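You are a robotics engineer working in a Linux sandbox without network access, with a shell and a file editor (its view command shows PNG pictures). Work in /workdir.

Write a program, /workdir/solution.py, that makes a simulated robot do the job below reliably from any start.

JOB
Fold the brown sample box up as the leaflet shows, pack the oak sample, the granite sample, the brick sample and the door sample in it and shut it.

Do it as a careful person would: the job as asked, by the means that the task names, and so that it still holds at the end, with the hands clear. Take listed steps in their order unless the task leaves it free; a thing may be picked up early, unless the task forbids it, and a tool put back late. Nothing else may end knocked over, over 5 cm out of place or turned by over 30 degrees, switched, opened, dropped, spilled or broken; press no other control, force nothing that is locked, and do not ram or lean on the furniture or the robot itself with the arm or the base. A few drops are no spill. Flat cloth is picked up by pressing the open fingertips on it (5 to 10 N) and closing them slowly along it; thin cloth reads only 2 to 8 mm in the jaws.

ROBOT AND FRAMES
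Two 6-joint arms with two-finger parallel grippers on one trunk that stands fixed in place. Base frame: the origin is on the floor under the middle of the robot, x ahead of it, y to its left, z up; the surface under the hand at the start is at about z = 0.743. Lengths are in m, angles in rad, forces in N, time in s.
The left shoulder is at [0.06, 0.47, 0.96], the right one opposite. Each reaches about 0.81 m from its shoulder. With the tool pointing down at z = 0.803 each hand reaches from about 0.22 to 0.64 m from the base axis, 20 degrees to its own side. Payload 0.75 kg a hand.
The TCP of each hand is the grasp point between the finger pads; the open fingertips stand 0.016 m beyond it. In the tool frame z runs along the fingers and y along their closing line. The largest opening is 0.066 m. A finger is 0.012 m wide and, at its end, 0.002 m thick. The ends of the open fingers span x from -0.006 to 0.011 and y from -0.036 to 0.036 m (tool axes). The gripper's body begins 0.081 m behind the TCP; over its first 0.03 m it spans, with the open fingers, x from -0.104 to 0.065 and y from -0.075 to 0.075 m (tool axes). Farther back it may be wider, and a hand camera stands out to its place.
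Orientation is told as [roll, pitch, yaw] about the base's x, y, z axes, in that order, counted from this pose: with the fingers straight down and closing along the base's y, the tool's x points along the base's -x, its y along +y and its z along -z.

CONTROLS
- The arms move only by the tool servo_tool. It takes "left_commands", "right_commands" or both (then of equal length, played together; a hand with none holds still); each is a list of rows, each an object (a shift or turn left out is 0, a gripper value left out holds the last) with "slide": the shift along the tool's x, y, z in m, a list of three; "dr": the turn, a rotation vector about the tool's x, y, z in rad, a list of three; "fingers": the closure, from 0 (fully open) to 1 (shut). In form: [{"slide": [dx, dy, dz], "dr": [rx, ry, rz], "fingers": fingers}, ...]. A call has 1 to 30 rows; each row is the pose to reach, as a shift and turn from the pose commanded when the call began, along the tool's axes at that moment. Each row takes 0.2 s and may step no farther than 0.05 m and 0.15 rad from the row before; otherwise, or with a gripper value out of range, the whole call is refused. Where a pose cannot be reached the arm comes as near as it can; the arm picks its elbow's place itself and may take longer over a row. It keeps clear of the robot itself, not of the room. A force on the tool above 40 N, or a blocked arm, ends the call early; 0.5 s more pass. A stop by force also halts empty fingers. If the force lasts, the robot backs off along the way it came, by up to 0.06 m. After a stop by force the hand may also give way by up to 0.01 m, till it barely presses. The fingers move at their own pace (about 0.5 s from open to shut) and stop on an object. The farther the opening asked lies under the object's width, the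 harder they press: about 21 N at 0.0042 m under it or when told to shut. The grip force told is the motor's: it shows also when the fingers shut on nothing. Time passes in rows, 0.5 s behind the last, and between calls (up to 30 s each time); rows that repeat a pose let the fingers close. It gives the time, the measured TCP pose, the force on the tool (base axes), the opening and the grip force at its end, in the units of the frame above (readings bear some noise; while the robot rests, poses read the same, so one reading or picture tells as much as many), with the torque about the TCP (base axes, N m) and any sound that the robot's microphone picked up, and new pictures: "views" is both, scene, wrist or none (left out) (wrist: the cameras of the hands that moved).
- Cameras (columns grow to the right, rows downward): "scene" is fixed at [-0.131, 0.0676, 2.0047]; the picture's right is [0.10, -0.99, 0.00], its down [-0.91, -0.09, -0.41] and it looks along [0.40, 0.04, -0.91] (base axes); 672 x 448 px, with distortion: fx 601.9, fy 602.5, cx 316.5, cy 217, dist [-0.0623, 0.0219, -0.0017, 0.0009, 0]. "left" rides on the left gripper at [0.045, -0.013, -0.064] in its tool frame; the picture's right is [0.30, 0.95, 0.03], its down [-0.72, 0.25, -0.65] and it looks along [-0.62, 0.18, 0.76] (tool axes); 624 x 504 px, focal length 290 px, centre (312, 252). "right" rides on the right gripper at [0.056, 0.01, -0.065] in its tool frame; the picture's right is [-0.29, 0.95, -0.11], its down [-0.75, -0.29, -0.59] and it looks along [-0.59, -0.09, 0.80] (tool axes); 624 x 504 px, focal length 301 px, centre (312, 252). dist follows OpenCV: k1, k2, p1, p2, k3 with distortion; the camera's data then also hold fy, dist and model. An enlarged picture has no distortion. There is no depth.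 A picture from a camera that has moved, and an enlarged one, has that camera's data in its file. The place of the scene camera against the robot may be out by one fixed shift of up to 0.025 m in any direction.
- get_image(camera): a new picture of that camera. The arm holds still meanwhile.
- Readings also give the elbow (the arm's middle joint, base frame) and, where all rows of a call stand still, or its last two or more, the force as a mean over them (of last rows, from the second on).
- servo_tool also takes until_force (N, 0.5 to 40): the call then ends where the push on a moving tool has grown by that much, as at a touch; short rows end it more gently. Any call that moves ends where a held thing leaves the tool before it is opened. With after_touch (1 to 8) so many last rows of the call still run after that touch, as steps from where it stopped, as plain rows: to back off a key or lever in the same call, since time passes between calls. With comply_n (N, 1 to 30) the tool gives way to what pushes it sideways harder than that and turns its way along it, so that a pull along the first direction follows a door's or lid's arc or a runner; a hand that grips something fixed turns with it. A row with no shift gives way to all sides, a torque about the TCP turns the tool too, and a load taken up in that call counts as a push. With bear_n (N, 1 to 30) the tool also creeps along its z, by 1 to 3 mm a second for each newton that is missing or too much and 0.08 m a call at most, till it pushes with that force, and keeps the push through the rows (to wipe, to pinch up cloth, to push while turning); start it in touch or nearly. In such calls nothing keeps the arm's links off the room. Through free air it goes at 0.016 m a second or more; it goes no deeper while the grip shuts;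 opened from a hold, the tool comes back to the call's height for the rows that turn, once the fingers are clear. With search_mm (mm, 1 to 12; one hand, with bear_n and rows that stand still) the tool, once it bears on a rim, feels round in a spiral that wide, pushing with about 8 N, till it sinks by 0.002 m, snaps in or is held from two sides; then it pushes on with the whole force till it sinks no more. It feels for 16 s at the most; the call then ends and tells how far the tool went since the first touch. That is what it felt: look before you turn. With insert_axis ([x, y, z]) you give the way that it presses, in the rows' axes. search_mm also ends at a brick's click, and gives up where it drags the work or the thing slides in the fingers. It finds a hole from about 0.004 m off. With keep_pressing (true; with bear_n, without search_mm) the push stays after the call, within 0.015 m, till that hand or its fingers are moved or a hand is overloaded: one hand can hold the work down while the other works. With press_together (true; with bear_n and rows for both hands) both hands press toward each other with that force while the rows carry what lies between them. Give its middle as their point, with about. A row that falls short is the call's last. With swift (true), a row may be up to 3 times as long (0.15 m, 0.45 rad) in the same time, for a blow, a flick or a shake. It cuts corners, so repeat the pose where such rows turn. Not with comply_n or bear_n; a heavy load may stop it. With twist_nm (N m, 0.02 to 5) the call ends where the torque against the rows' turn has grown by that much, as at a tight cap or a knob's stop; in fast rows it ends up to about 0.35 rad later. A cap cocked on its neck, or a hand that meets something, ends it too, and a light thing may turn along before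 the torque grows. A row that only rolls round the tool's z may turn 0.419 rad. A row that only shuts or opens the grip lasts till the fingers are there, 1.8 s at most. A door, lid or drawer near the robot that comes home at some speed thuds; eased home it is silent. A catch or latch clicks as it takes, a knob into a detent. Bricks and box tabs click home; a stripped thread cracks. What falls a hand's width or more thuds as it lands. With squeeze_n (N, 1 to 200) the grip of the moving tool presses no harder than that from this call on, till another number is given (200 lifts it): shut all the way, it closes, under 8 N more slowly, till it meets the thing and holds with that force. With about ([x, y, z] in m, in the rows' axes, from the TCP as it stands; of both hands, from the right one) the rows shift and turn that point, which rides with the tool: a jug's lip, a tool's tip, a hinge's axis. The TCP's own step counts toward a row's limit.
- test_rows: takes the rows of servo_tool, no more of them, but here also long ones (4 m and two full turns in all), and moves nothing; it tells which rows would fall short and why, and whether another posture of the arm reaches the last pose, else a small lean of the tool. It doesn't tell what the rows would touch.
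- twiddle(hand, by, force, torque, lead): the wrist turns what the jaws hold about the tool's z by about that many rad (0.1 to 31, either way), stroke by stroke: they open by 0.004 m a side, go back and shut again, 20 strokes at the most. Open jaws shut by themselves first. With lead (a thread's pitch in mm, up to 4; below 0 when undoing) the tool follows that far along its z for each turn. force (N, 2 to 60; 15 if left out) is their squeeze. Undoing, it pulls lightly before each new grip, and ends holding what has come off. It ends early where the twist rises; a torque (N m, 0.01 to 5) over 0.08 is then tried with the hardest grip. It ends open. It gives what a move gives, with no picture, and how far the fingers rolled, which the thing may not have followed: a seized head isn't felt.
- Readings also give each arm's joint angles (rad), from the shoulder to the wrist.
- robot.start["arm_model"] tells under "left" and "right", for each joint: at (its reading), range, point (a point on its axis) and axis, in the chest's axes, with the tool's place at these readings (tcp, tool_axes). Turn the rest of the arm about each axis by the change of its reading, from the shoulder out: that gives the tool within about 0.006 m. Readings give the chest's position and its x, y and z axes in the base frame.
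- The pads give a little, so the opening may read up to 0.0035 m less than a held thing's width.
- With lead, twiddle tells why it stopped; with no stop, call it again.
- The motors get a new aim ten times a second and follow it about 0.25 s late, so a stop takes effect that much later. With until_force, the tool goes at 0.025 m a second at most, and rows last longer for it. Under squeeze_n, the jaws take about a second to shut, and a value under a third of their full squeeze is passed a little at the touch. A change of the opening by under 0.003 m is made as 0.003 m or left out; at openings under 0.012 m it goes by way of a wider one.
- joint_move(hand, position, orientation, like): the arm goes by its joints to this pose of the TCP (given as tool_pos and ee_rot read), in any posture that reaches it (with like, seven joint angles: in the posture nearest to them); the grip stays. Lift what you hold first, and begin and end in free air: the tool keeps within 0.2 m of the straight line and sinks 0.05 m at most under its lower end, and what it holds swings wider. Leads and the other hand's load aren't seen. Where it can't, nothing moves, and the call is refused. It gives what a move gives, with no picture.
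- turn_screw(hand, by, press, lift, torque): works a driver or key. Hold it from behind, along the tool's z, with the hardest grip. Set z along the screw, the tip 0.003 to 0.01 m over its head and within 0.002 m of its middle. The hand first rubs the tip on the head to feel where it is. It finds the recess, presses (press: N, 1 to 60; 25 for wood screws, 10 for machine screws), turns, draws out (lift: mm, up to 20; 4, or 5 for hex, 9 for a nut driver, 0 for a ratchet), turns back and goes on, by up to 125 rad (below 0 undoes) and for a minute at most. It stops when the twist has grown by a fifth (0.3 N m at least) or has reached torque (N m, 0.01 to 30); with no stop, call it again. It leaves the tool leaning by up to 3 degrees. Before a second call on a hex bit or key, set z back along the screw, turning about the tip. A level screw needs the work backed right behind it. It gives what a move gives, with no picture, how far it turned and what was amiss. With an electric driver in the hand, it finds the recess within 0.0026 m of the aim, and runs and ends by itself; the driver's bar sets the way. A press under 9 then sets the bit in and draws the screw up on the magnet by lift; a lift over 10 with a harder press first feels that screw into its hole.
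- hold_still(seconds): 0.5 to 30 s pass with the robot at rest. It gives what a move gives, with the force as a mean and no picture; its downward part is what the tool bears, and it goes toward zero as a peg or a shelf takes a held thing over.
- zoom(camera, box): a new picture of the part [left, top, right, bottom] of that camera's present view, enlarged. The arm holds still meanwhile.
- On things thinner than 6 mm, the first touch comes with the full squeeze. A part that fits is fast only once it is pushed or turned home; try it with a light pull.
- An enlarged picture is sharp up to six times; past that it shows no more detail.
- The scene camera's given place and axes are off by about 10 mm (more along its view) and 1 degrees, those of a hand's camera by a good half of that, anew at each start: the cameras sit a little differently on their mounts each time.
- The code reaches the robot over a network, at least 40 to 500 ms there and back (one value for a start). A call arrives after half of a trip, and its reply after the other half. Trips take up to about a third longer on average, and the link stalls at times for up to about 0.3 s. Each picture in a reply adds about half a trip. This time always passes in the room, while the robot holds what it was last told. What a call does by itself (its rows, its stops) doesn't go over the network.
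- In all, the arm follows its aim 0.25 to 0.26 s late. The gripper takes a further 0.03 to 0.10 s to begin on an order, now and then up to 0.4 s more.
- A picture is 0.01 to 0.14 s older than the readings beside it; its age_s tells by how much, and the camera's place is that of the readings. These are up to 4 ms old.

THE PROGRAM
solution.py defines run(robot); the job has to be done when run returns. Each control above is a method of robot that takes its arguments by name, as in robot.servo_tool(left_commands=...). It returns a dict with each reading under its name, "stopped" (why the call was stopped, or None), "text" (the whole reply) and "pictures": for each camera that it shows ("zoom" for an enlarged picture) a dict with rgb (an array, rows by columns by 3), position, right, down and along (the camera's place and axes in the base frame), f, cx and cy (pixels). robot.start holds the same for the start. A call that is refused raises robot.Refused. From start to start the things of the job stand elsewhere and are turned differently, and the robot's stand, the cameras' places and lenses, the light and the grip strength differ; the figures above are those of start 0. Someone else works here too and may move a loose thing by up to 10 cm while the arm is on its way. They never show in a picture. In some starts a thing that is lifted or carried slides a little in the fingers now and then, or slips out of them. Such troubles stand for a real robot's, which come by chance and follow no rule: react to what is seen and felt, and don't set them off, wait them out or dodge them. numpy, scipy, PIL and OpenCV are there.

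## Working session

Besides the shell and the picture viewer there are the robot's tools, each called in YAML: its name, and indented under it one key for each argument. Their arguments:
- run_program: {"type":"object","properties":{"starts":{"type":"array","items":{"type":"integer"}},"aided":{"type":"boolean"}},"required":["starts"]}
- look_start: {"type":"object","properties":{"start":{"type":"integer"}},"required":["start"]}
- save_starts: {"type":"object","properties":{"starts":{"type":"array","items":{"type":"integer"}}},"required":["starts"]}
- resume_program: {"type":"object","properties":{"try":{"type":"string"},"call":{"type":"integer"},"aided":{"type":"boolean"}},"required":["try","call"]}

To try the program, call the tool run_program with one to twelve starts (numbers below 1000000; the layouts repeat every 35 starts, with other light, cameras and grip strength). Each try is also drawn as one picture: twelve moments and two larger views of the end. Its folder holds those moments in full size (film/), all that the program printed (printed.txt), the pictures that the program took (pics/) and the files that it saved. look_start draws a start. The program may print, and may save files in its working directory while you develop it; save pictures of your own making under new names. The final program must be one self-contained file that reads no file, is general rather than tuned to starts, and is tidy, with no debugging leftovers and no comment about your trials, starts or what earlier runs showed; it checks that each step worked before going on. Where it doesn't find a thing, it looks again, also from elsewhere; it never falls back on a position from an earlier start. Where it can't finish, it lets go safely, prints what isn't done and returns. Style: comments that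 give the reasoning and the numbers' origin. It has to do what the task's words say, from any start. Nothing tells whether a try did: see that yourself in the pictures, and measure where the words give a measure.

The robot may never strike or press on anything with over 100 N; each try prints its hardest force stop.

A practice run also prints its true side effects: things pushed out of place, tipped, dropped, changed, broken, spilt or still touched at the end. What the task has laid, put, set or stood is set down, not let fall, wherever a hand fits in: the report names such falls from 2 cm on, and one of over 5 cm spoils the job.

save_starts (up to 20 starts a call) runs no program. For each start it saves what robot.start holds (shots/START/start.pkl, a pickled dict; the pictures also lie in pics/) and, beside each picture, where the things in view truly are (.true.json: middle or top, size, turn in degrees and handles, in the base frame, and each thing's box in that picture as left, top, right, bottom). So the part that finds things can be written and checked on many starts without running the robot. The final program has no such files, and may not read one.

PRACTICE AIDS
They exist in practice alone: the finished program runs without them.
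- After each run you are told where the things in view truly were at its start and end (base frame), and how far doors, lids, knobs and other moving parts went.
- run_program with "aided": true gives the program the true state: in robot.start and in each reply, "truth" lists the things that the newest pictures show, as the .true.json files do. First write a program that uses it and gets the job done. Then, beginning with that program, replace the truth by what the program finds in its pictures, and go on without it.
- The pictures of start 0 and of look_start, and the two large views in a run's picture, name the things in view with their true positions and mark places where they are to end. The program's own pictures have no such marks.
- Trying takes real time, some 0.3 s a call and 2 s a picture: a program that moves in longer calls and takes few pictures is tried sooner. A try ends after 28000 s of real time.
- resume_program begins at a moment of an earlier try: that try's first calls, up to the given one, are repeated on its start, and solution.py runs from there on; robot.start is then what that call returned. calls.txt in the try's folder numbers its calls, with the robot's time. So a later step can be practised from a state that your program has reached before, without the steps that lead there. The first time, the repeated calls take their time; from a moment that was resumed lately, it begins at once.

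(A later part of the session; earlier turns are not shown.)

run_program:
  starts: [321,322,323,324,325,326,327,328,329,330,331,332]
  aided: true

```text
start 321: the program ran to its end; ended at 2784 s after 1135 calls; force stops 2, the hardest at 42 N; side effects: none; picture: runs/113_start321/film.png
truly, at the start (base frame, m): brown sample box middle [0.388, 0.204, 0.75], turned 12.0 degrees; oak sample middle [0.331, -0.03, 0.759], turned 3.0 degrees; brown sample box inside top [0.387, 0.206, 0.751], turned 12.0 degrees; granite sample middle [0.53, -0.139, 0.758], turned 94.0 degrees; brick sample middle [0.373, -0.168, 0.758], turned -6.0 degrees; door sample middle [0.459, -0.071, 0.758], turned -29.0 degrees; brown sample box left side middle [0.266, 0.178, 0.75], turned to 0.0 degrees (shut 90.0, open 0.0); brown sample box front wall middle [0.411, 0.097, 0.75], turned to -0.0 degrees (shut 90.0, open 0.0); brown sample box back wall middle [0.364, 0.311, 0.75], turned to -0.0 degrees (shut 90.0, open 0.0); brown sample box wall top middle [0.418, 0.067, 0.75], turned to -0.0 degrees (shut 90.0, open 0.0); brown sample box left front ear middle [0.29, 0.072, 0.75], turned to -0.0 degrees (shut 90.0, open 0.0); brown sample box right side middle [0.509, 0.231, 0.75], turned to 0.0 degrees (shut 90.0, open 0.0); brown sample box left back ear middle [0.243, 0.283, 0.75], turned to 0.0 degrees (shut 90.0, open 0.0); brown sample box inner wall middle [0.424, 0.038, 0.75], turned to -0.0 degrees (shut 90.0, open 0.0); brown sample box right front ear middle [0.532, 0.126, 0.75], turned to -0.0 degrees (shut 90.0, open 0.0); brown sample box right back ear middle [0.486, 0.336, 0.75], turned to 0.0 degrees (shut 90.0, open 0.0)
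truly, at the end (base frame, m): brown sample box middle [0.394, 0.282, 0.75], turned 15.0 degrees; brown sample box left back ear middle [0.309, 0.341, 0.777], turned to 89.5 degrees (shut 90.0, open 0.0); brown sample box back wall middle [0.373, 0.362, 0.777], turned to 88.0 degrees (shut 90.0, open 0.0); brown sample box lid middle [0.392, 0.289, 0.802], turned to 94.4 degrees (shut 90.0, open 0.0); brown sample box left lid wing middle [0.306, 0.263, 0.78], turned to 95.3 degrees (shut 90.0, open 0.0); brown sample box left side middle [0.3, 0.257, 0.777], turned to 89.7 degrees (shut 90.0, open 0.0); brown sample box right side middle [0.487, 0.307, 0.777], turned to 89.7 degrees (shut 90.0, open 0.0); brown sample box wall top middle [0.414, 0.206, 0.805], turned to 83.6 degrees (shut 90.0, open 0.0); brown sample box lid flap middle [0.412, 0.214, 0.775], turned to 85.4 degrees (shut 90.0, open 0.0); brown sample box inner wall middle [0.413, 0.21, 0.778], turned to 95.6 degrees (shut 90.0, open 0.0); brown sample box front wall middle [0.415, 0.203, 0.777], turned to 89.5 degrees (shut 90.0, open 0.0); air scrubber switch middle [0.482, -0.373, 0.621], turned to -0.0 degrees (shut 0.0, open 50.0)
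truly, parts that move: brown sample box left side turns from 90 (shut) to 0 (open) degrees: 0 at the start, 0 to 143.6 on the way, 89.7 at the end; brown sample box front wall turns from 90 (shut) to 0 (open) degrees: -0 at the start, -0.7 to 91 on the way, 89.5 at the end; brown sample box back wall turns from 90 (shut) to 0 (open) degrees: -0 at the start, -2.3 to 90.4 on the way, 88 at the end; brown sample box wall top turns from 90 (shut) to 0 (open) degrees: -0 at the start, -0 to 97.5 on the way, 83.6 at the end; brown sample box left front ear turns from 90 (shut) to 0 (open) degrees: -0 at the start, -16.4 to 140.8 on the way, 89.6 at the end; brown sample box right side turns from 90 (shut) to 0 (open) degrees: 0 at the start, 0 to 146.3 on the way, 89.7 at the end; brown sample box left back ear turns from 90 (shut) to 0 (open) degrees: 0 at the start, -16.7 to 148.5 on the way, 89.5 at the end; brown sample box inner wall turns from 90 (shut) to 0 (open) degrees: -0 at the start, -0 to 108.1 on the way, 95.6 at the end
Setback while trying to fold the far side: stopped in row 1 (left hand): the force on the tool passed its limit at 40 N (the readings are from after the stop); the commanded pose is now the measured one.
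Setback while trying to fold the near side: stopped in row 1 (left hand): the force on the tool passed its limit at 42 N (the readings are from after the stop); the commanded pose is now the measured one.
Setback while trying to pack sample 3 of 4: stopped in row 12 (left hand): the held thing left the tool; the commanded pose is now the measured one.

start 322: the program ran to its end; ended at 2509 s after 959 calls; force stops 0; side effects: none; picture: runs/113_start322/film.png
truly, at the start (base frame, m): brown sample box middle [0.439, 0.31, 0.739], turned 7.0 degrees; oak sample middle [0.417, -0.06, 0.748], turned -166.0 degrees; brown sample box inside top [0.438, 0.312, 0.74], turned 7.0 degrees; granite sample middle [0.258, -0.12, 0.748], turned -95.0 degrees; brick sample middle [0.321, -0.037, 0.747], turned 161.0 degrees; door sample middle [0.562, -0.124, 0.747], turned 103.0 degrees; brown sample box right side middle [0.562, 0.326, 0.739], turned to 0.0 degrees (shut 90.0, open 0.0); brown sample box back wall middle [0.424, 0.418, 0.739], turned to -0.0 degrees (shut 90.0, open 0.0); brown sample box front wall middle [0.453, 0.202, 0.739], turned to -0.0 degrees (shut 90.0, open 0.0); brown sample box right back ear middle [0.548, 0.433, 0.739], turned to 0.0 degrees (shut 90.0, open 0.0); brown sample box right front ear middle [0.576, 0.22, 0.739], turned to -0.0 degrees (shut 90.0, open 0.0); brown sample box wall top middle [0.457, 0.171, 0.739], turned to -0.0 degrees (shut 90.0, open 0.0); brown sample box left side middle [0.315, 0.294, 0.739], turned to 0.0 degrees (shut 90.0, open 0.0); brown sample box inner wall middle [0.461, 0.141, 0.739], turned to -0.0 degrees (shut 90.0, open 0.0); brown sample box left back ear middle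 [0.302, 0.401, 0.739], turned to 0.0 degrees (shut 90.0, open 0.0); brown sample box left front ear middle [0.33, 0.187, 0.739], turned to -0.0 degrees (shut 90.0, open 0.0)
truly, at the end (base frame, m): brown sample box middle [0.4, 0.278, 0.739], turned 15.0 degrees; brown sample box left back ear middle [0.315, 0.337, 0.767], turned to 89.5 degrees (shut 90.0, open 0.0); brown sample box back wall middle [0.379, 0.358, 0.767], turned to 87.9 degrees (shut 90.0, open 0.0); brown sample box lid middle [0.398, 0.285, 0.791], turned to 94.4 degrees (shut 90.0, open 0.0); brown sample box left lid wing middle [0.312, 0.26, 0.77], turned to 95.6 degrees (shut 90.0, open 0.0); brown sample box left side middle [0.306, 0.254, 0.767], turned to 89.7 degrees (shut 90.0, open 0.0); brown sample box right lid wing middle [0.483, 0.305, 0.77], turned to 102.5 degrees (shut 90.0, open 0.0); brown sample box right side middle [0.493, 0.303, 0.767], turned to 89.7 degrees (shut 90.0, open 0.0); brown sample box wall top middle [0.42, 0.202, 0.794], turned to 83.5 degrees (shut 90.0, open 0.0); brown sample box lid flap middle [0.417, 0.21, 0.765], turned to 85.4 degrees (shut 90.0, open 0.0); brown sample box inner wall middle [0.419, 0.206, 0.768], turned to 95.7 degrees (shut 90.0, open 0.0); brown sample box front wall middle [0.42, 0.199, 0.767], turned to 89.5 degrees (shut 90.0, open 0.0); air scrubber switch middle [0.394, -0.347, 0.61], turned to -0.0 degrees (shut 0.0, open 50.0)
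truly, parts that move: brown sample box right side turns from 90 (shut) to 0 (open) degrees: 0 at the start, 0 to 145.8 on the way, 89.7 at the end; brown sample box back wall turns from 90 (shut) to 0 (open) degrees: -0 at the start, -2 to 90.7 on the way, 87.9 at the end; brown sample box front wall turns from 90 (shut) to 0 (open) degrees: -0 at the start, -0 to 91.3 on the way, 89.5 at the end; brown sample box right back ear turns from 90 (shut) to 0 (open) degrees: 0 at the start, -22.4 to 147.8 on the way, 89.5 at the end; brown sample box right front ear turns from 90 (shut) to 0 (open) degrees: -0 at the start, -22.1 to 140.5 on the way, 89.6 at the end; brown sample box wall top turns from 90 (shut) to 0 (open) degrees: -0 at the start, -0 to 97.3 on the way, 83.5 at the end; brown sample box left side turns from 90 (shut) to 0 (open) degrees: 0 at the start, 0 to 145.2 on the way, 89.7 at the end; brown sample box inner wall turns from 90 (shut) to 0 (open) degrees: -0 at the start, -0 to 109 on the way, 95.7 at the end
Setback while trying to pack sample 3 of 4: the fingers have not got hold of a sample.

start 323: the program ran to its end; ended at 3059 s after 1208 calls; force stops 1, the hardest at 40 N; side effects: none; picture: runs/113_start323/film.png
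truly, at the start (base frame, m): brown sample box middle [0.358, 0.203, 0.739], turned -26.0 degrees; oak sample middle [0.433, -0.176, 0.748], turned 143.0 degrees; brown sample box inside top [0.359, 0.205, 0.74], turned -26.0 degrees; granite sample middle [0.426, -0.064, 0.747], turned 55.0 degrees; brick sample middle [0.549, -0.153, 0.747], turned -112.0 degrees; door sample middle [0.259, -0.125, 0.747], turned 76.0 degrees; brown sample box right front ear middle [0.421, 0.052, 0.739], turned to -0.0 degrees (shut 90.0, open 0.0); brown sample box right side middle [0.469, 0.148, 0.739], turned to 0.0 degrees (shut 90.0, open 0.0); brown sample box front wall middle [0.309, 0.106, 0.739], turned to -0.0 degrees (shut 90.0, open 0.0); brown sample box wall top middle [0.295, 0.078, 0.739], turned to -0.0 degrees (shut 90.0, open 0.0); brown sample box inner wall middle [0.282, 0.051, 0.739], turned to -0.0 degrees (shut 90.0, open 0.0); brown sample box right back ear middle [0.517, 0.244, 0.739], turned to 0.0 degrees (shut 90.0, open 0.0); brown sample box back wall middle [0.407, 0.301, 0.739], turned to -0.0 degrees (shut 90.0, open 0.0); brown sample box left front ear middle [0.199, 0.162, 0.739], turned to -0.0 degrees (shut 90.0, open 0.0); brown sample box left side middle [0.247, 0.259, 0.739], turned to 0.0 degrees (shut 90.0, open 0.0); leaflet middle [0.707, 0.159, 0.87], turned -93.0 degrees
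truly, at the end (base frame, m): brown sample box middle [0.385, 0.254, 0.739], turned 14.0 degrees; brown sample box left back ear middle [0.301, 0.314, 0.766], turned to 89.5 degrees (shut 90.0, open 0.0); brown sample box back wall middle [0.365, 0.334, 0.766], turned to 87.8 degrees (shut 90.0, open 0.0); brown sample box lid middle [0.384, 0.261, 0.791], turned to 94.1 degrees (shut 90.0, open 0.0); brown sample box left lid wing middle [0.296, 0.236, 0.77], turned to 92.8 degrees (shut 90.0, open 0.0); brown sample box left side middle [0.292, 0.231, 0.766], turned to 89.7 degrees (shut 90.0, open 0.0); brown sample box right side middle [0.479, 0.278, 0.766], turned to 89.7 degrees (shut 90.0, open 0.0); brown sample box wall top middle [0.405, 0.178, 0.794], turned to 82.1 degrees (shut 90.0, open 0.0); brown sample box lid flap middle [0.402, 0.186, 0.765], turned to 85.7 degrees (shut 90.0, open 0.0); brown sample box left front ear middle [0.339, 0.162, 0.766], turned to 89.6 degrees (shut 90.0, open 0.0); brown sample box inner wall middle [0.404, 0.182, 0.768], turned to 97.1 degrees (shut 90.0, open 0.0); brown sample box front wall middle [0.405, 0.175, 0.766], turned to 89.5 degrees (shut 90.0, open 0.0); air scrubber switch middle [0.356, -0.385, 0.61], turned to -0.0 degrees (shut 0.0, open 50.0)
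truly, parts that move: brown sample box right front ear turns from 90 (shut) to 0 (open) degrees: -0 at the start, -21.9 to 141.7 on the way, 89.6 at the end; brown sample box right side turns from 90 (shut) to 0 (open) degrees: 0 at the start, 0 to 145.7 on the way, 89.7 at the end; brown sample box front wall turns from 90 (shut) to 0 (open) degrees: -0 at the start, -0.2 to 91.1 on the way, 89.5 at the end; brown sample box wall top turns from 90 (shut) to 0 (open) degrees: -0 at the start, -0 to 97.5 on the way, 82.1 at the end; brown sample box inner wall turns from 90 (shut) to 0 (open) degrees: -0 at the start, -0 to 108.3 on the way, 97.1 at the end; brown sample box right back ear turns from 90 (shut) to 0 (open) degrees: 0 at the start, -22.2 to 148.7 on the way, 89.5 at the end; brown sample box back wall turns from 90 (shut) to 0 (open) degrees: -0 at the start, -2.3 to 89.5 on the way, 87.8 at the end; brown sample box left front ear turns from 90 (shut) to 0 (open) degrees: -0 at the start, -18.4 to 140.3 on the way, 89.6 at the end
Setback while trying to fold the near side: stopped in row 9 (left hand): the force on the tool passed its limit at 40 N (the readings are from after the stop); the commanded pose is now the measured one.

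start 324: the program ran to its end; ended at 3159 s after 1254 calls; force stops 0; side effects: none; picture: runs/113_start324/film.png
truly, at the start (base frame, m): brown sample box middle [0.374, 0.169, 0.739], turned 12.0 degrees; oak sample middle [0.455, -0.081, 0.749], turned -154.0 degrees; brown sample box inside top [0.374, 0.17, 0.74], turned 12.0 degrees; granite sample middle [0.353, -0.097, 0.747], turned -83.0 degrees; brick sample middle [0.376, -0.216, 0.747], turned 25.0 degrees; door sample middle [0.602, -0.145, 0.746], turned 61.0 degrees; brown sample box left side middle [0.253, 0.143, 0.739], turned to 0.0 degrees (shut 90.0, open 0.0); brown sample box front wall middle [0.397, 0.062, 0.739], turned to -0.0 degrees (shut 90.0, open 0.0); brown sample box left front ear middle [0.276, 0.038, 0.739], turned to -0.0 degrees (shut 90.0, open 0.0); brown sample box wall top middle [0.404, 0.032, 0.739], turned to -0.0 degrees (shut 90.0, open 0.0); brown sample box inner wall middle [0.41, 0.002, 0.739], turned to -0.0 degrees (shut 90.0, open 0.0); brown sample box back wall middle [0.352, 0.276, 0.739], turned to -0.0 degrees (shut 90.0, open 0.0); brown sample box left back ear middle [0.231, 0.248, 0.739], turned to 0.0 degrees (shut 90.0, open 0.0); brown sample box right side middle [0.496, 0.195, 0.739], turned to 0.0 degrees (shut 90.0, open 0.0); brown sample box right front ear middle [0.518, 0.089, 0.739], turned to -0.0 degrees (shut 90.0, open 0.0); brown sample box right back ear middle [0.473, 0.3, 0.739], turned to 0.0 degrees (shut 90.0, open 0.0)
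truly, at the end (base frame, m): brown sample box middle [0.438, 0.215, 0.739], turned 11.0 degrees; oak sample middle [0.386, 0.244, 0.752], turned 13.0 degrees; granite sample middle [0.465, 0.255, 0.75], turned -169.0 degrees; brick sample middle [0.478, 0.197, 0.75], turned 11.0 degrees; brown sample box lid flap middle [0.389, 0.46, 0.88], turned to 62.7 degrees (shut 90.0, open 0.0); brown sample box left lid wing middle [0.312, 0.374, 0.834], turned to 91.3 degrees (shut 90.0, open 0.0); brown sample box lid middle [0.4, 0.401, 0.814], turned to -1.3 degrees (shut 90.0, open 0.0); brown sample box right lid wing middle [0.49, 0.41, 0.834], turned to 95.3 degrees (shut 90.0, open 0.0); brown sample box left back ear middle [0.356, 0.28, 0.767], turned to 85.6 degrees (shut 90.0, open 0.0); brown sample box back wall middle [0.417, 0.317, 0.755], turned to 35.5 degrees (shut 90.0, open 0.0); brown sample box right back ear middle [0.488, 0.308, 0.767], turned to 84.2 degrees (shut 90.0, open 0.0); brown sample box right side middle [0.533, 0.234, 0.767], turned to 88.8 degrees (shut 90.0, open 0.0); brown sample box wall top middle [0.453, 0.138, 0.795], turned to 82.2 degrees (shut 90.0, open 0.0); brown sample box inner wall middle [0.452, 0.141, 0.768], turned to 97.0 degrees (shut 90.0, open 0.0); brown sample box front wall middle [0.454, 0.134, 0.767], turned to 89.5 degrees (shut 90.0, open 0.0); brown sample box right front ear middle [0.52, 0.151, 0.767], turned to 89.6 degrees (shut 90.0, open 0.0)
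truly, parts that move: brown sample box left side turns from 90 (shut) to 0 (open) degrees: 0 at the start, 0 to 143.8 on the way, 89.8 at the end; brown sample box front wall turns from 90 (shut) to 0 (open) degrees: -0 at the start, -0 to 91.4 on the way, 89.5 at the end; brown sample box left front ear turns from 90 (shut) to 0 (open) degrees: -0 at the start, -17 to 141.1 on the way, 89.6 at the end; brown sample box wall top turns from 90 (shut) to 0 (open) degrees: -0 at the start, -0 to 97.5 on the way, 82.2 at the end; brown sample box inner wall turns from 90 (shut) to 0 (open) degrees: -0 at the start, -0.1 to 108.3 on the way, 97 at the end; brown sample box back wall turns from 90 (shut) to 0 (open) degrees: -0 at the start, -1.9 to 90.5 on the way, 35.5 at the end; brown sample box left back ear turns from 90 (shut) to 0 (open) degrees: 0 at the start, -17.2 to 148.3 on the way, 85.6 at the end; brown sample box right side turns from 90 (shut) to 0 (open) degrees: 0 at the start, 0 to 145.3 on the way, 88.8 at the end
Setback while trying to pack sample 1 of 4: stopped in row 6 (right hand): the held thing left the tool; the commanded pose is now the measured one.
Setback while trying to pack sample 1 of 4: the fingers have not got hold of a sample.
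Setback while trying to pack sample 4 of 4: a sample was not found.
Setback while trying to pack sample 4 of 4: a sample was not found.
Setback while trying to pack sample 4 of 4: a sample was not found.
Setback while trying to pack sample 4 of 4: a sample was not found.
Setback while trying to pack sample 4 of 4: a sample was not found.
Setback while trying to pack sample 4 of 4: a sample was not found.

start 325: the program ran to its end; ended at 2402 s after 952 calls; force stops 0; side effects: none; picture: runs/113_start325/film.png
truly, at the start (base frame, m): brown sample box middle [0.423, 0.291, 0.741], turned 9.0 degrees; oak sample middle [0.287, 0.071, 0.75], turned -29.0 degrees; brown sample box inside top [0.423, 0.292, 0.742], turned 9.0 degrees; granite sample middle [0.424, -0.006, 0.75], turned -90.0 degrees; brick sample middle [0.646, 0.113, 0.749], turned 13.0 degrees; door sample middle [0.538, -0.031, 0.748], turned -27.0 degrees; brown sample box left side middle [0.301, 0.271, 0.741], turned to 0.0 degrees (shut 90.0, open 0.0); brown sample box front wall middle [0.441, 0.183, 0.741], turned to -0.0 degrees (shut 90.0, open 0.0); brown sample box left front ear middle [0.318, 0.165, 0.741], turned to -0.0 degrees (shut 90.0, open 0.0); brown sample box back wall middle [0.406, 0.399, 0.741], turned to -0.0 degrees (shut 90.0, open 0.0); brown sample box wall top middle [0.446, 0.152, 0.741], turned to -0.0 degrees (shut 90.0, open 0.0); brown sample box left back ear middle [0.284, 0.377, 0.741], turned to 0.0 degrees (shut 90.0, open 0.0); brown sample box inner wall middle [0.451, 0.122, 0.741], turned to -0.0 degrees (shut 90.0, open 0.0); brown sample box right side middle [0.546, 0.31, 0.741], turned to 0.0 degrees (shut 90.0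, open 0.0); brown sample box right front ear middle [0.563, 0.204, 0.741], turned to -0.0 degrees (shut 90.0, open 0.0); brown sample box right back ear middle [0.529, 0.417, 0.741], turned to 0.0 degrees (shut 90.0, open 0.0)
truly, at the end (base frame, m): brown sample box middle [0.403, 0.281, 0.741], turned 23.0 degrees; brown sample box left back ear middle [0.31, 0.327, 0.769], turned to 89.5 degrees (shut 90.0, open 0.0); brown sample box back wall middle [0.37, 0.357, 0.769], turned to 87.8 degrees (shut 90.0, open 0.0); brown sample box lid middle [0.4, 0.288, 0.793], turned to 94.5 degrees (shut 90.0, open 0.0); brown sample box left lid wing middle [0.318, 0.249, 0.772], turned to 93.4 degrees (shut 90.0, open 0.0); brown sample box left side middle [0.314, 0.243, 0.769], turned to 89.7 degrees (shut 90.0, open 0.0); brown sample box right lid wing middle [0.484, 0.322, 0.772], turned to 92.9 degrees (shut 90.0, open 0.0); brown sample box right side middle [0.491, 0.32, 0.769], turned to 89.7 degrees (shut 90.0, open 0.0); brown sample box wall top middle [0.434, 0.209, 0.796], turned to 82.6 degrees (shut 90.0, open 0.0); brown sample box lid flap middle [0.431, 0.217, 0.767], turned to 85.3 degrees (shut 90.0, open 0.0); brown sample box inner wall middle [0.432, 0.213, 0.77], turned to 96.6 degrees (shut 90.0, open 0.0); brown sample box front wall middle [0.435, 0.206, 0.769], turned to 89.5 degrees (shut 90.0, open 0.0); leaflet middle [0.68, 0.453, 0.872], turned -82.0 degrees
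truly, parts that move: brown sample box left side turns from 90 (shut) to 0 (open) degrees: 0 at the start, 0 to 145 on the way, 89.7 at the end; brown sample box front wall turns from 90 (shut) to 0 (open) degrees: -0 at the start, -0.1 to 91.3 on the way, 89.5 at the end; brown sample box left front ear turns from 90 (shut) to 0 (open) degrees: -0 at the start, -20.1 to 141.4 on the way, 89.6 at the end; brown sample box back wall turns from 90 (shut) to 0 (open) degrees: -0 at the start, -2.3 to 90.5 on the way, 87.8 at the end; brown sample box wall top turns from 90 (shut) to 0 (open) degrees: -0 at the start, -0 to 98.1 on the way, 82.6 at the end; brown sample box left back ear turns from 90 (shut) to 0 (open) degrees: 0 at the start, -20.4 to 148.4 on the way, 89.5 at the end; brown sample box inner wall turns from 90 (shut) to 0 (open) degrees: -0 at the start, -0 to 108.9 on the way, 96.6 at the end; brown sample box right side turns from 90 (shut) to 0 (open) degrees: 0 at the start, 0 to 146.2 on the way, 89.7 at the end

start 326: the program ran to its end; ended at 2836 s after 1055 calls; force stops 0; side effects: none; picture: runs/113_start326/film.png
truly, at the start (base frame, m): brown sample box middle [0.407, 0.134, 0.733], turned 0.0 degrees; oak sample middle [0.626, -0.083, 0.742], turned 39.0 degrees; brown sample box inside top [0.407, 0.135, 0.734], turned 0.0 degrees; granite sample middle [0.425, -0.229, 0.742], turned -29.0 degrees; brick sample middle [0.386, -0.139, 0.741], turned -52.0 degrees; door sample middle [0.524, -0.229, 0.74], turned -112.0 degrees; brown sample box left side middle [0.282, 0.133, 0.733], turned to 0.0 degrees (shut 90.0, open 0.0); brown sample box left front ear middle [0.283, 0.026, 0.733], turned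 to -0.0 degrees (shut 90.0, open 0.0); brown sample box front wall middle [0.407, 0.024, 0.733], turned to -0.0 degrees (shut 90.0, open 0.0); brown sample box wall top middle [0.407, -0.007, 0.733], turned to -0.0 degrees (shut 90.0, open 0.0); brown sample box inner wall middle [0.407, -0.037, 0.733], turned to -0.0 degrees (shut 90.0, open 0.0); brown sample box left back ear middle [0.282, 0.241, 0.733], turned to 0.0 degrees (shut 90.0, open 0.0); brown sample box back wall middle [0.406, 0.243, 0.733], turned to -0.0 degrees (shut 90.0, open 0.0); brown sample box right side middle [0.531, 0.134, 0.733], turned to 0.0 degrees (shut 90.0, open 0.0); brown sample box right front ear middle [0.531, 0.026, 0.733], turned to -0.0 degrees (shut 90.0, open 0.0); brown sample box right back ear middle [0.53, 0.241, 0.733], turned to 0.0 degrees (shut 90.0, open 0.0)
truly, at the end (base frame, m): brown sample box middle [0.402, 0.274, 0.733], turned 14.0 degrees; brown sample box left back ear middle [0.317, 0.334, 0.76], turned to 89.5 degrees (shut 90.0, open 0.0); brown sample box back wall middle [0.381, 0.354, 0.76], turned to 87.9 degrees (shut 90.0, open 0.0); brown sample box lid middle [0.4, 0.281, 0.785], turned to 94.3 degrees (shut 90.0, open 0.0); brown sample box left lid wing middle [0.313, 0.256, 0.763], turned to 95.4 degrees (shut 90.0, open 0.0); brown sample box left side middle [0.308, 0.25, 0.76], turned to 89.7 degrees (shut 90.0, open 0.0); brown sample box wall top middle [0.421, 0.198, 0.788], turned to 82.9 degrees (shut 90.0, open 0.0); brown sample box right side middle [0.495, 0.298, 0.76], turned to 89.7 degrees (shut 90.0, open 0.0); brown sample box left front ear middle [0.356, 0.182, 0.76], turned to 89.6 degrees (shut 90.0, open 0.0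); brown sample box lid flap middle [0.419, 0.206, 0.759], turned to 85.5 degrees (shut 90.0, open 0.0); brown sample box inner wall middle [0.42, 0.202, 0.761], turned to 96.3 degrees (shut 90.0, open 0.0); brown sample box front wall middle [0.422, 0.195, 0.76], turned to 89.5 degrees (shut 90.0, open 0.0); air scrubber switch middle [0.44, -0.43, 0.603], turned to -0.0 degrees (shut 0.0, open 50.0)
truly, parts that move: brown sample box left side turns from 90 (shut) to 0 (open) degrees: 0 at the start, 0 to 145.9 on the way, 89.7 at the end; brown sample box left front ear turns from 90 (shut) to 0 (open) degrees: -0 at the start, -22.4 to 142.4 on the way, 89.6 at the end; brown sample box front wall turns from 90 (shut) to 0 (open) degrees: -0 at the start, -0.9 to 91.4 on the way, 89.5 at the end; brown sample box wall top turns from 90 (shut) to 0 (open) degrees: -0 at the start, -0 to 97.6 on the way, 82.9 at the end; brown sample box inner wall turns from 90 (shut) to 0 (open) degrees: -0 at the start, -0.1 to 108.5 on the way, 96.3 at the end; brown sample box left back ear turns from 90 (shut) to 0 (open) degrees: 0 at the start, -22.7 to 148.3 on the way, 89.5 at the end; brown sample box back wall turns from 90 (shut) to 0 (open) degrees: -0 at the start, -2 to 90.6 on the way, 87.9 at the end; brown sample box right side turns from 90 (shut) to 0 (open) degrees: 0 at the start, 0 to 145.2 on the way, 89.7 at the end

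start 327: the program ran to its end; ended at 2855 s after 1050 calls; force stops 1, the hardest at 40 N; side effects: none; picture: runs/113_start327/film.png
truly, at the start (base frame, m): brown sample box middle [0.375, 0.388, 0.732], turned 13.0 degrees; oak sample middle [0.322, 0.025, 0.741], turned -145.0 degrees; brown sample box inside top [0.374, 0.389, 0.734], turned 13.0 degrees; granite sample middle [0.509, 0.095, 0.741], turned -120.0 degrees; brick sample middle [0.425, 0.074, 0.74], turned 78.0 degrees; door sample middle [0.504, 0.0, 0.739], turned 82.0 degrees; brown sample box back wall middle [0.349, 0.494, 0.732], turned to -0.0 degrees (shut 90.0, open 0.0); brown sample box right side middle [0.496, 0.416, 0.732], turned to 0.0 degrees (shut 90.0, open 0.0); brown sample box right back ear middle [0.47, 0.521, 0.732], turned to 0.0 degrees (shut 90.0, open 0.0); leaflet middle [0.613, 0.527, 0.863], turned -79.0 degrees; brown sample box left side middle [0.254, 0.359, 0.732], turned to 0.0 degrees (shut 90.0, open 0.0); brown sample box left back ear middle [0.229, 0.464, 0.732], turned to 0.0 degrees (shut 90.0, open 0.0); brown sample box front wall middle [0.4, 0.281, 0.732], turned to -0.0 degrees (shut 90.0, open 0.0); brown sample box lid middle [0.325, 0.595, 0.732], turned to 0.0 degrees (shut 90.0, open 0.0); brown sample box wall top middle [0.407, 0.251, 0.732], turned to -0.0 degrees (shut 90.0, open 0.0); brown sample box right front ear middle [0.52, 0.312, 0.732], turned to -0.0 degrees (shut 90.0, open 0.0)
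truly, at the end (base frame, m): brown sample box inside top [0.442, 0.271, 0.734], turned 9.0 degrees; brown sample box left back ear middle [0.363, 0.337, 0.76], turned to 89.5 degrees (shut 90.0, open 0.0); brown sample box back wall middle [0.429, 0.351, 0.76], turned to 87.8 degrees (shut 90.0, open 0.0); brown sample box left lid wing middle [0.351, 0.26, 0.763], turned to 91.1 degrees (shut 90.0, open 0.0); brown sample box left side middle [0.346, 0.255, 0.76], turned to 89.7 degrees (shut 90.0, open 0.0); brown sample box lid middle [0.441, 0.277, 0.784], turned to 94.5 degrees (shut 90.0, open 0.0); brown sample box wall top middle [0.454, 0.192, 0.788], turned to 82.8 degrees (shut 90.0, open 0.0); brown sample box right lid wing middle [0.532, 0.288, 0.763], turned to 90.2 degrees (shut 90.0, open 0.0); brown sample box lid flap middle [0.453, 0.2, 0.758], turned to 85.3 degrees (shut 90.0, open 0.0); brown sample box inner wall middle [0.453, 0.196, 0.761], turned to 96.4 degrees (shut 90.0, open 0.0); brown sample box right side middle [0.537, 0.285, 0.76], turned to 89.7 degrees (shut 90.0, open 0.0); leaflet middle [0.613, 0.527, 0.863], turned -79.0 degrees; brown sample box front wall middle [0.454, 0.189, 0.76], turned to 89.5 degrees (shut 90.0, open 0.0)
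truly, parts that move: brown sample box back wall turns from 90 (shut) to 0 (open) degrees: -0 at the start, -1.9 to 90.6 on the way, 87.8 at the end; brown sample box right side turns from 90 (shut) to 0 (open) degrees: 0 at the start, 0 to 146.2 on the way, 89.7 at the end; brown sample box right back ear turns from 90 (shut) to 0 (open) degrees: 0 at the start, -23.6 to 147.8 on the way, 89.5 at the end; brown sample box left side turns from 90 (shut) to 0 (open) degrees: 0 at the start, 0 to 145.7 on the way, 89.7 at the end; brown sample box left back ear turns from 90 (shut) to 0 (open) degrees: 0 at the start, -22.2 to 148 on the way, 89.5 at the end; brown sample box front wall turns from 90 (shut) to 0 (open) degrees: -0 at the start, -0.4 to 91.3 on the way, 89.5 at the end; brown sample box lid turns from 90 (shut) to 0 (open) degrees: 0 at the start, -2 to 94.5 on the way, 94.5 at the end; brown sample box wall top turns from 90 (shut) to 0 (open) degrees: -0 at the start, -0 to 97.7 on the way, 82.8 at the end
Setback while trying to fold the near wing: stopped in row 8 (left hand): the force on the tool passed its limit at 40 N (the readings are from after the stop); the commanded pose is now the measured one.
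Setback while trying to pack sample 1 of 4: the fingers have not got hold of a sample.

start 328: the program ran to its end; ended at 2692 s after 928 calls; force stops 0; side effects: none; picture: runs/113_start328/film.png
truly, at the start (base frame, m): brown sample box middle [0.398, 0.283, 0.744], turned -17.0 degrees; oak sample middle [0.333, -0.115, 0.755], turned 141.0 degrees; brown sample box inside top [0.399, 0.285, 0.746], turned -17.0 degrees; granite sample middle [0.502, 0.044, 0.753], turned 172.0 degrees; brick sample middle [0.421, -0.004, 0.754], turned -84.0 degrees; door sample middle [0.515, -0.054, 0.752], turned 80.0 degrees; brown sample box front wall middle [0.366, 0.178, 0.744], turned to -0.0 degrees (shut 90.0, open 0.0); brown sample box wall top middle [0.357, 0.149, 0.744], turned to -0.0 degrees (shut 90.0, open 0.0); brown sample box left front ear middle [0.248, 0.217, 0.744], turned to -0.0 degrees (shut 90.0, open 0.0); brown sample box inner wall middle [0.348, 0.12, 0.744], turned to -0.0 degrees (shut 90.0, open 0.0); brown sample box left side middle [0.28, 0.319, 0.744], turned to 0.0 degrees (shut 90.0, open 0.0); brown sample box right front ear middle [0.485, 0.144, 0.744], turned to -0.0 degrees (shut 90.0, open 0.0); brown sample box right side middle [0.517, 0.246, 0.744], turned to 0.0 degrees (shut 90.0, open 0.0); brown sample box back wall middle [0.43, 0.387, 0.744], turned to -0.0 degrees (shut 90.0, open 0.0); brown sample box left back ear middle [0.311, 0.422, 0.744], turned to 0.0 degrees (shut 90.0, open 0.0); brown sample box right back ear middle [0.548, 0.349, 0.744], turned to 0.0 degrees (shut 90.0, open 0.0)
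truly, at the end (base frame, m): brown sample box middle [0.398, 0.282, 0.744], turned 15.0 degrees; brown sample box left back ear middle [0.313, 0.34, 0.772], turned to 89.5 degrees (shut 90.0, open 0.0); brown sample box back wall middle [0.377, 0.362, 0.772], turned to 87.8 degrees (shut 90.0, open 0.0); brown sample box lid middle [0.396, 0.289, 0.797], turned to 94.1 degrees (shut 90.0, open 0.0); brown sample box left lid wing middle [0.309, 0.263, 0.776], turned to 93.1 degrees (shut 90.0, open 0.0); brown sample box left side middle [0.305, 0.257, 0.772], turned to 89.7 degrees (shut 90.0, open 0.0); brown sample box right side middle [0.492, 0.307, 0.772], turned to 89.7 degrees (shut 90.0, open 0.0); brown sample box wall top middle [0.418, 0.206, 0.8], turned to 80.8 degrees (shut 90.0, open 0.0); brown sample box lid flap middle [0.416, 0.214, 0.771], turned to 85.7 degrees (shut 90.0, open 0.0); brown sample box inner wall middle [0.417, 0.21, 0.774], turned to 98.3 degrees (shut 90.0, open 0.0); brown sample box front wall middle [0.419, 0.203, 0.772], turned to 89.6 degrees (shut 90.0, open 0.0); air scrubber switch middle [0.529, -0.301, 0.615], turned to -0.0 degrees (shut 0.0, open 50.0)
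truly, parts that move: brown sample box front wall turns from 90 (shut) to 0 (open) degrees: -0 at the start, -0.1 to 91.3 on the way, 89.6 at the end; brown sample box wall top turns from 90 (shut) to 0 (open) degrees: -0 at the start, -0 to 97.6 on the way, 80.8 at the end; brown sample box left front ear turns from 90 (shut) to 0 (open) degrees: -0 at the start, -19.9 to 140.8 on the way, 89.6 at the end; brown sample box inner wall turns from 90 (shut) to 0 (open) degrees: -0 at the start, -0 to 108.9 on the way, 98.3 at the end; brown sample box left side turns from 90 (shut) to 0 (open) degrees: 0 at the start, 0 to 144.9 on the way, 89.7 at the end; brown sample box right front ear turns from 90 (shut) to 0 (open) degrees: -0 at the start, -23.8 to 140.9 on the way, 89.6 at the end; brown sample box right side turns from 90 (shut) to 0 (open) degrees: 0 at the start, 0 to 146.4 on the way, 89.7 at the end; brown sample box back wall turns from 90 (shut) to 0 (open) degrees: -0 at the start, -2 to 90.5 on the way, 87.8 at the end

start 329: the program ran to its end; ended at 2564 s after 1035 calls; force stops 1, the hardest at 40 N; side effects: none; picture: runs/113_start329/film.png
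truly, at the start (base frame, m): brown sample box middle [0.447, 0.251, 0.747], turned -31.0 degrees; oak sample middle [0.422, -0.026, 0.756], turned 108.0 degrees; brown sample box inside top [0.448, 0.253, 0.749], turned -31.0 degrees; granite sample middle [0.342, -0.046, 0.756], turned -63.0 degrees; brick sample middle [0.534, -0.006, 0.755], turned 133.0 degrees; door sample middle [0.494, -0.169, 0.755], turned -30.0 degrees; brown sample box left side middle [0.341, 0.315, 0.747], turned to 0.0 degrees (shut 90.0, open 0.0); brown sample box back wall middle [0.503, 0.345, 0.747], turned to -0.0 degrees (shut 90.0, open 0.0); brown sample box left back ear middle [0.396, 0.407, 0.747], turned to 0.0 degrees (shut 90.0, open 0.0); brown sample box front wall middle [0.391, 0.157, 0.747], turned to -0.0 degrees (shut 90.0, open 0.0); brown sample box left front ear middle [0.285, 0.223, 0.747], turned to -0.0 degrees (shut 90.0, open 0.0); brown sample box wall top middle [0.375, 0.131, 0.747], turned to -0.0 degrees (shut 90.0, open 0.0); brown sample box right side middle [0.554, 0.187, 0.747], turned to 0.0 degrees (shut 90.0, open 0.0); brown sample box inner wall middle [0.359, 0.105, 0.747], turned to -0.0 degrees (shut 90.0, open 0.0); brown sample box right back ear middle [0.609, 0.28, 0.747], turned to 0.0 degrees (shut 90.0, open 0.0); brown sample box lid middle [0.557, 0.434, 0.747], turned to 0.0 degrees (shut 90.0, open 0.0)
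truly, at the end (base frame, m): brown sample box left lid wing middle [0.367, 0.292, 0.777], turned to 94.3 degrees (shut 90.0, open 0.0); brown sample box left side middle [0.36, 0.289, 0.775], turned to 89.7 degrees (shut 90.0, open 0.0); brown sample box back wall middle [0.476, 0.34, 0.775], turned to 87.9 degrees (shut 90.0, open 0.0); brown sample box lid middle [0.454, 0.268, 0.799], turned to 94.6 degrees (shut 90.0, open 0.0); brown sample box wall top middle [0.429, 0.186, 0.803], turned to 82.5 degrees (shut 90.0, open 0.0); brown sample box lid flap middle [0.432, 0.194, 0.772], turned to 85.2 degrees (shut 90.0, open 0.0); brown sample box inner wall middle [0.43, 0.19, 0.776], turned to 96.6 degrees (shut 90.0, open 0.0); brown sample box front wall middle [0.428, 0.183, 0.775], turned to 89.5 degrees (shut 90.0, open 0.0); brown sample box right lid wing middle [0.539, 0.239, 0.778], turned to 96.2 degrees (shut 90.0, open 0.0); brown sample box right side middle [0.545, 0.233, 0.775], turned to 89.7 degrees (shut 90.0, open 0.0); air scrubber switch middle [0.491, -0.379, 0.618], turned to -0.0 degrees (shut 0.0, open 50.0)
truly, parts that move: brown sample box left side turns from 90 (shut) to 0 (open) degrees: 0 at the start, 0 to 145.4 on the way, 89.7 at the end; brown sample box back wall turns from 90 (shut) to 0 (open) degrees: -0 at the start, -1.9 to 90.5 on the way, 87.9 at the end; brown sample box left back ear turns from 90 (shut) to 0 (open) degrees: 0 at the start, -21.4 to 149.2 on the way, 89.7 at the end; brown sample box front wall turns from 90 (shut) to 0 (open) degrees: -0 at the start, -0.4 to 91.3 on the way, 89.5 at the end; brown sample box left front ear turns from 90 (shut) to 0 (open) degrees: -0 at the start, -21.1 to 140.5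 on the way, 89.6 at the end; brown sample box wall top turns from 90 (shut) to 0 (open) degrees: -0 at the start, -0 to 98.6 on the way, 82.5 at the end; brown sample box right side turns from 90 (shut) to 0 (open) degrees: 0 at the start, 0 to 144.8 on the way, 89.7 at the end; brown sample box inner wall turns from 90 (shut) to 0 (open) degrees: -0 at the start, -0 to 110.1 on the way, 96.6 at the end
Setback while trying to lock the inner wall: stopped in row 2 (left hand): the force on the tool passed its limit at 40 N (the readings are from after the stop); the commanded pose is now the measured one.

start 330: the program ran to its end; ended at 2356 s after 959 calls; force stops 0; side effects: none; picture: runs/113_start330/film.png
truly, at the start (base frame, m): brown sample box middle [0.459, 0.227, 0.736], turned 1.0 degrees; oak sample middle [0.474, -0.18, 0.747], turned -110.0 degrees; brown sample box inside top [0.459, 0.229, 0.738], turned 1.0 degrees; granite sample middle [0.56, -0.145, 0.744], turned 91.0 degrees; brick sample middle [0.231, -0.124, 0.745], turned 97.0 degrees; door sample middle [0.397, -0.081, 0.743], turned -98.0 degrees; brown sample box left front ear middle [0.338, 0.117, 0.736], turned to -0.0 degrees (shut 90.0, open 0.0); brown sample box left side middle [0.335, 0.224, 0.736], turned to 0.0 degrees (shut 90.0, open 0.0); brown sample box front wall middle [0.462, 0.118, 0.736], turned to -0.0 degrees (shut 90.0, open 0.0); brown sample box wall top middle [0.462, 0.087, 0.736], turned to -0.0 degrees (shut 90.0, open 0.0); brown sample box inner wall middle [0.463, 0.057, 0.736], turned to -0.0 degrees (shut 90.0, open 0.0); brown sample box left back ear middle [0.333, 0.332, 0.736], turned to 0.0 degrees (shut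 90.0, open 0.0); brown sample box right front ear middle [0.586, 0.122, 0.736], turned to -0.0 degrees (shut 90.0, open 0.0); brown sample box back wall middle [0.457, 0.336, 0.736], turned to -0.0 degrees (shut 90.0, open 0.0); brown sample box right side middle [0.583, 0.23, 0.736], turned to 0.0 degrees (shut 90.0, open 0.0); brown sample box left lid wing middle [0.341, 0.441, 0.736], turned to 0.0 degrees (shut 90.0, open 0.0)
truly, at the end (base frame, m): brown sample box middle [0.422, 0.261, 0.736], turned 6.0 degrees; brown sample box left back ear middle [0.347, 0.332, 0.764], turned to 89.8 degrees (shut 90.0, open 0.0); brown sample box back wall middle [0.414, 0.343, 0.764], turned to 87.9 degrees (shut 90.0, open 0.0); brown sample box left lid wing middle [0.333, 0.257, 0.767], turned to 97.3 degrees (shut 90.0, open 0.0); brown sample box left side middle [0.326, 0.251, 0.764], turned to 89.7 degrees (shut 90.0, open 0.0); brown sample box lid middle [0.421, 0.268, 0.788], turned to 94.4 degrees (shut 90.0, open 0.0); brown sample box left front ear middle [0.363, 0.176, 0.764], turned to 89.6 degrees (shut 90.0, open 0.0); brown sample box wall top middle [0.43, 0.183, 0.792], turned to 82.1 degrees (shut 90.0, open 0.0); brown sample box lid flap middle [0.429, 0.191, 0.762], turned to 85.4 degrees (shut 90.0, open 0.0); brown sample box inner wall middle [0.43, 0.187, 0.765], turned to 97.1 degrees (shut 90.0, open 0.0); brown sample box right side middle [0.518, 0.271, 0.764], turned to 89.7 degrees (shut 90.0, open 0.0); brown sample box front wall middle [0.431, 0.18, 0.764], turned to 89.5 degrees (shut 90.0, open 0.0); air scrubber switch middle [0.38, -0.373, 0.607], turned to -0.0 degrees (shut 0.0, open 50.0)
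truly, parts that move: brown sample box left front ear turns from 90 (shut) to 0 (open) degrees: -0 at the start, -19 to 141.1 on the way, 89.6 at the end; brown sample box left side turns from 90 (shut) to 0 (open) degrees: 0 at the start, 0 to 144.6 on the way, 89.7 at the end; brown sample box front wall turns from 90 (shut) to 0 (open) degrees: -0 at the start, -2.2 to 91.2 on the way, 89.5 at the end; brown sample box wall top turns from 90 (shut) to 0 (open) degrees: -0 at the start, -0.1 to 97.6 on the way, 82.1 at the end; brown sample box inner wall turns from 90 (shut) to 0 (open) degrees: -0 at the start, -0.2 to 108.6 on the way, 97.1 at the end; brown sample box left back ear turns from 90 (shut) to 0 (open) degrees: 0 at the start, -19.2 to 147.7 on the way, 89.8 at the end; brown sample box right front ear turns from 90 (shut) to 0 (open) degrees: -0 at the start, -23.9 to 141.5 on the way, 89.6 at the end; brown sample box back wall turns from 90 (shut) to 0 (open) degrees: -0 at the start, -2 to 90.5 on the way, 87.9 at the end

start 331: the program ran to its end; ended at 2383 s after 989 calls; force stops 0; side effects: none; picture: runs/113_start331/film.png
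truly, at the start (base frame, m): brown sample box middle [0.362, 0.254, 0.739], turned 22.0 degrees; oak sample middle [0.519, -0.092, 0.748], turned -82.0 degrees; brown sample box inside top [0.361, 0.256, 0.74], turned 22.0 degrees; granite sample middle [0.418, -0.041, 0.747], turned 19.0 degrees; brick sample middle [0.307, 0.014, 0.747], turned 131.0 degrees; door sample middle [0.426, -0.123, 0.747], turned -36.0 degrees; brown sample box right back ear middle [0.436, 0.401, 0.739], turned to 0.0 degrees (shut 90.0, open 0.0); brown sample box right side middle [0.477, 0.301, 0.739], turned to 0.0 degrees (shut 90.0, open 0.0); leaflet middle [0.641, 0.427, 0.87], turned -75.0 degrees; brown sample box back wall middle [0.32, 0.355, 0.739], turned to -0.0 degrees (shut 90.0, open 0.0); brown sample box right lid wing middle [0.384, 0.498, 0.739], turned to 0.0 degrees (shut 90.0, open 0.0); brown sample box right front ear middle [0.518, 0.202, 0.739], turned to -0.0 degrees (shut 90.0, open 0.0); brown sample box lid middle [0.281, 0.452, 0.739], turned to 0.0 degrees (shut 90.0, open 0.0); brown sample box front wall middle [0.404, 0.153, 0.739], turned to -0.0 degrees (shut 90.0, open 0.0); brown sample box inner wall middle [0.427, 0.097, 0.739], turned to -0.0 degrees (shut 90.0, open 0.0); brown sample box wall top middle [0.415, 0.125, 0.739], turned to -0.0 degrees (shut 90.0, open 0.0)
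truly, at the end (base frame, m): brown sample box middle [0.386, 0.261, 0.739], turned 15.0 degrees; brown sample box left back ear middle [0.301, 0.319, 0.766], turned to 89.5 degrees (shut 90.0, open 0.0); brown sample box back wall middle [0.365, 0.34, 0.766], turned to 87.9 degrees (shut 90.0, open 0.0); brown sample box lid middle [0.385, 0.267, 0.79], turned to 94.5 degrees (shut 90.0, open 0.0); brown sample box left lid wing middle [0.298, 0.241, 0.769], turned to 94.2 degrees (shut 90.0, open 0.0); brown sample box left side middle [0.293, 0.235, 0.766], turned to 89.7 degrees (shut 90.0, open 0.0); brown sample box right side middle [0.48, 0.286, 0.766], turned to 89.7 degrees (shut 90.0, open 0.0); brown sample box wall top middle [0.407, 0.185, 0.794], turned to 82.8 degrees (shut 90.0, open 0.0); brown sample box lid flap middle [0.405, 0.193, 0.764], turned to 85.3 degrees (shut 90.0, open 0.0); brown sample box inner wall middle [0.406, 0.189, 0.767], turned to 96.4 degrees (shut 90.0, open 0.0); brown sample box front wall middle [0.408, 0.182, 0.766], turned to 89.5 degrees (shut 90.0, open 0.0); leaflet middle [0.641, 0.427, 0.87], turned -75.0 degrees; air scrubber switch middle [0.527, -0.339, 0.609], turned to -0.0 degrees (shut 0.0, open 50.0)
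truly, parts that move: brown sample box right back ear turns from 90 (shut) to 0 (open) degrees: 0 at the start, -14 to 148.7 on the way, 89.5 at the end; brown sample box right side turns from 90 (shut) to 0 (open) degrees: 0 at the start, 0 to 146.9 on the way, 89.7 at the end; brown sample box back wall turns from 90 (shut) to 0 (open) degrees: -0 at the start, -24.2 to 90.7 on the way, 87.9 at the end; brown sample box right lid wing turns from 90 (shut) to 0 (open) degrees: 0 at the start, 0 to 162.3 on the way, 96.2 at the end; brown sample box right front ear turns from 90 (shut) to 0 (open) degrees: -0 at the start, -25.3 to 140.8 on the way, 89.6 at the end; brown sample box lid turns from 90 (shut) to 0 (open) degrees: 0 at the start, -11 to 94.5 on the way, 94.5 at the end; brown sample box front wall turns from 90 (shut) to 0 (open) degrees: -0 at the start, -1 to 91.3 on the way, 89.5 at the end; brown sample box inner wall turns from 90 (shut) to 0 (open) degrees: -0 at the start, -0 to 108.6 on the way, 96.4 at the end

start 332: the program ran to its end; ended at 2834 s after 1110 calls; force stops 0; side effects: none; picture: runs/113_start332/film.png
truly, at the start (base frame, m): brown sample box middle [0.347, 0.178, 0.743], turned 23.0 degrees; oak sample middle [0.428, -0.057, 0.752], turned -87.0 degrees; brown sample box inside top [0.346, 0.179, 0.744], turned 23.0 degrees; granite sample middle [0.622, -0.159, 0.751], turned 40.0 degrees; brick sample middle [0.317, -0.082, 0.751], turned 179.0 degrees; door sample middle [0.369, -0.159, 0.75], turned -166.0 degrees; brown sample box front wall middle [0.39, 0.078, 0.743], turned to -0.0 degrees (shut 90.0, open 0.0); brown sample box left side middle [0.233, 0.128, 0.743], turned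 to 0.0 degrees (shut 90.0, open 0.0); brown sample box wall top middle [0.402, 0.049, 0.743], turned to -0.0 degrees (shut 90.0, open 0.0); brown sample box left front ear middle [0.276, 0.03, 0.743], turned to -0.0 degrees (shut 90.0, open 0.0); brown sample box inner wall middle [0.415, 0.021, 0.743], turned to -0.0 degrees (shut 90.0, open 0.0); brown sample box back wall middle [0.303, 0.278, 0.743], turned to -0.0 degrees (shut 90.0, open 0.0); brown sample box right side middle [0.461, 0.227, 0.743], turned to 0.0 degrees (shut 90.0, open 0.0); brown sample box right front ear middle [0.503, 0.128, 0.743], turned to -0.0 degrees (shut 90.0, open 0.0); brown sample box left back ear middle [0.19, 0.227, 0.743], turned to 0.0 degrees (shut 90.0, open 0.0); brown sample box right back ear middle [0.418, 0.326, 0.743], turned to 0.0 degrees (shut 90.0, open 0.0)
truly, at the end (base frame, m): brown sample box middle [0.38, 0.257, 0.743], turned 15.0 degrees; brown sample box left back ear middle [0.294, 0.316, 0.77], turned to 89.5 degrees (shut 90.0, open 0.0); brown sample box back wall middle [0.358, 0.337, 0.77], turned to 87.8 degrees (shut 90.0, open 0.0); brown sample box lid middle [0.378, 0.264, 0.795], turned to 94.2 degrees (shut 90.0, open 0.0); brown sample box left lid wing middle [0.291, 0.238, 0.774], turned to 94.0 degrees (shut 90.0, open 0.0); brown sample box left side middle [0.286, 0.232, 0.77], turned to 89.7 degrees (shut 90.0, open 0.0); brown sample box right lid wing middle [0.465, 0.284, 0.774], turned to 97.8 degrees (shut 90.0, open 0.0); brown sample box right side middle [0.473, 0.282, 0.77], turned to 89.7 degrees (shut 90.0, open 0.0); brown sample box wall top middle [0.4, 0.181, 0.798], turned to 83.3 degrees (shut 90.0, open 0.0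); brown sample box lid flap middle [0.398, 0.189, 0.769], turned to 85.6 degrees (shut 90.0, open 0.0); brown sample box inner wall middle [0.399, 0.185, 0.772], turned to 95.9 degrees (shut 90.0, open 0.0); brown sample box front wall middle [0.401, 0.178, 0.77], turned to 89.5 degrees (shut 90.0, open 0.0); air scrubber switch middle [0.47, -0.426, 0.614], turned to -0.0 degrees (shut 0.0, open 50.0)
truly, parts that move: brown sample box front wall turns from 90 (shut) to 0 (open) degrees: -0 at the start, -1.3 to 91.1 on the way, 89.5 at the end; brown sample box left side turns from 90 (shut) to 0 (open) degrees: 0 at the start, 0 to 146.2 on the way, 89.7 at the end; brown sample box wall top turns from 90 (shut) to 0 (open) degrees: -0 at the start, -0 to 97.6 on the way, 83.3 at the end; brown sample box left front ear turns from 90 (shut) to 0 (open) degrees: -0 at the start, -23.4 to 141.1 on the way, 89.6 at the end; brown sample box inner wall turns from 90 (shut) to 0 (open) degrees: -0 at the start, -0 to 107.5 on the way, 95.9 at the end; brown sample box back wall turns from 90 (shut) to 0 (open) degrees: -0 at the start, -2 to 90.8 on the way, 87.8 at the end; brown sample box right side turns from 90 (shut) to 0 (open) degrees: 0 at the start, 0 to 145.6 on the way, 89.7 at the end; brown sample box right front ear turns from 90 (shut) to 0 (open) degrees: -0 at the start, -21.7 to 140.5 on the way, 89.6 at the end
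Setback while trying to pack sample 2 of 4: the fingers have not got hold of a sample.
```

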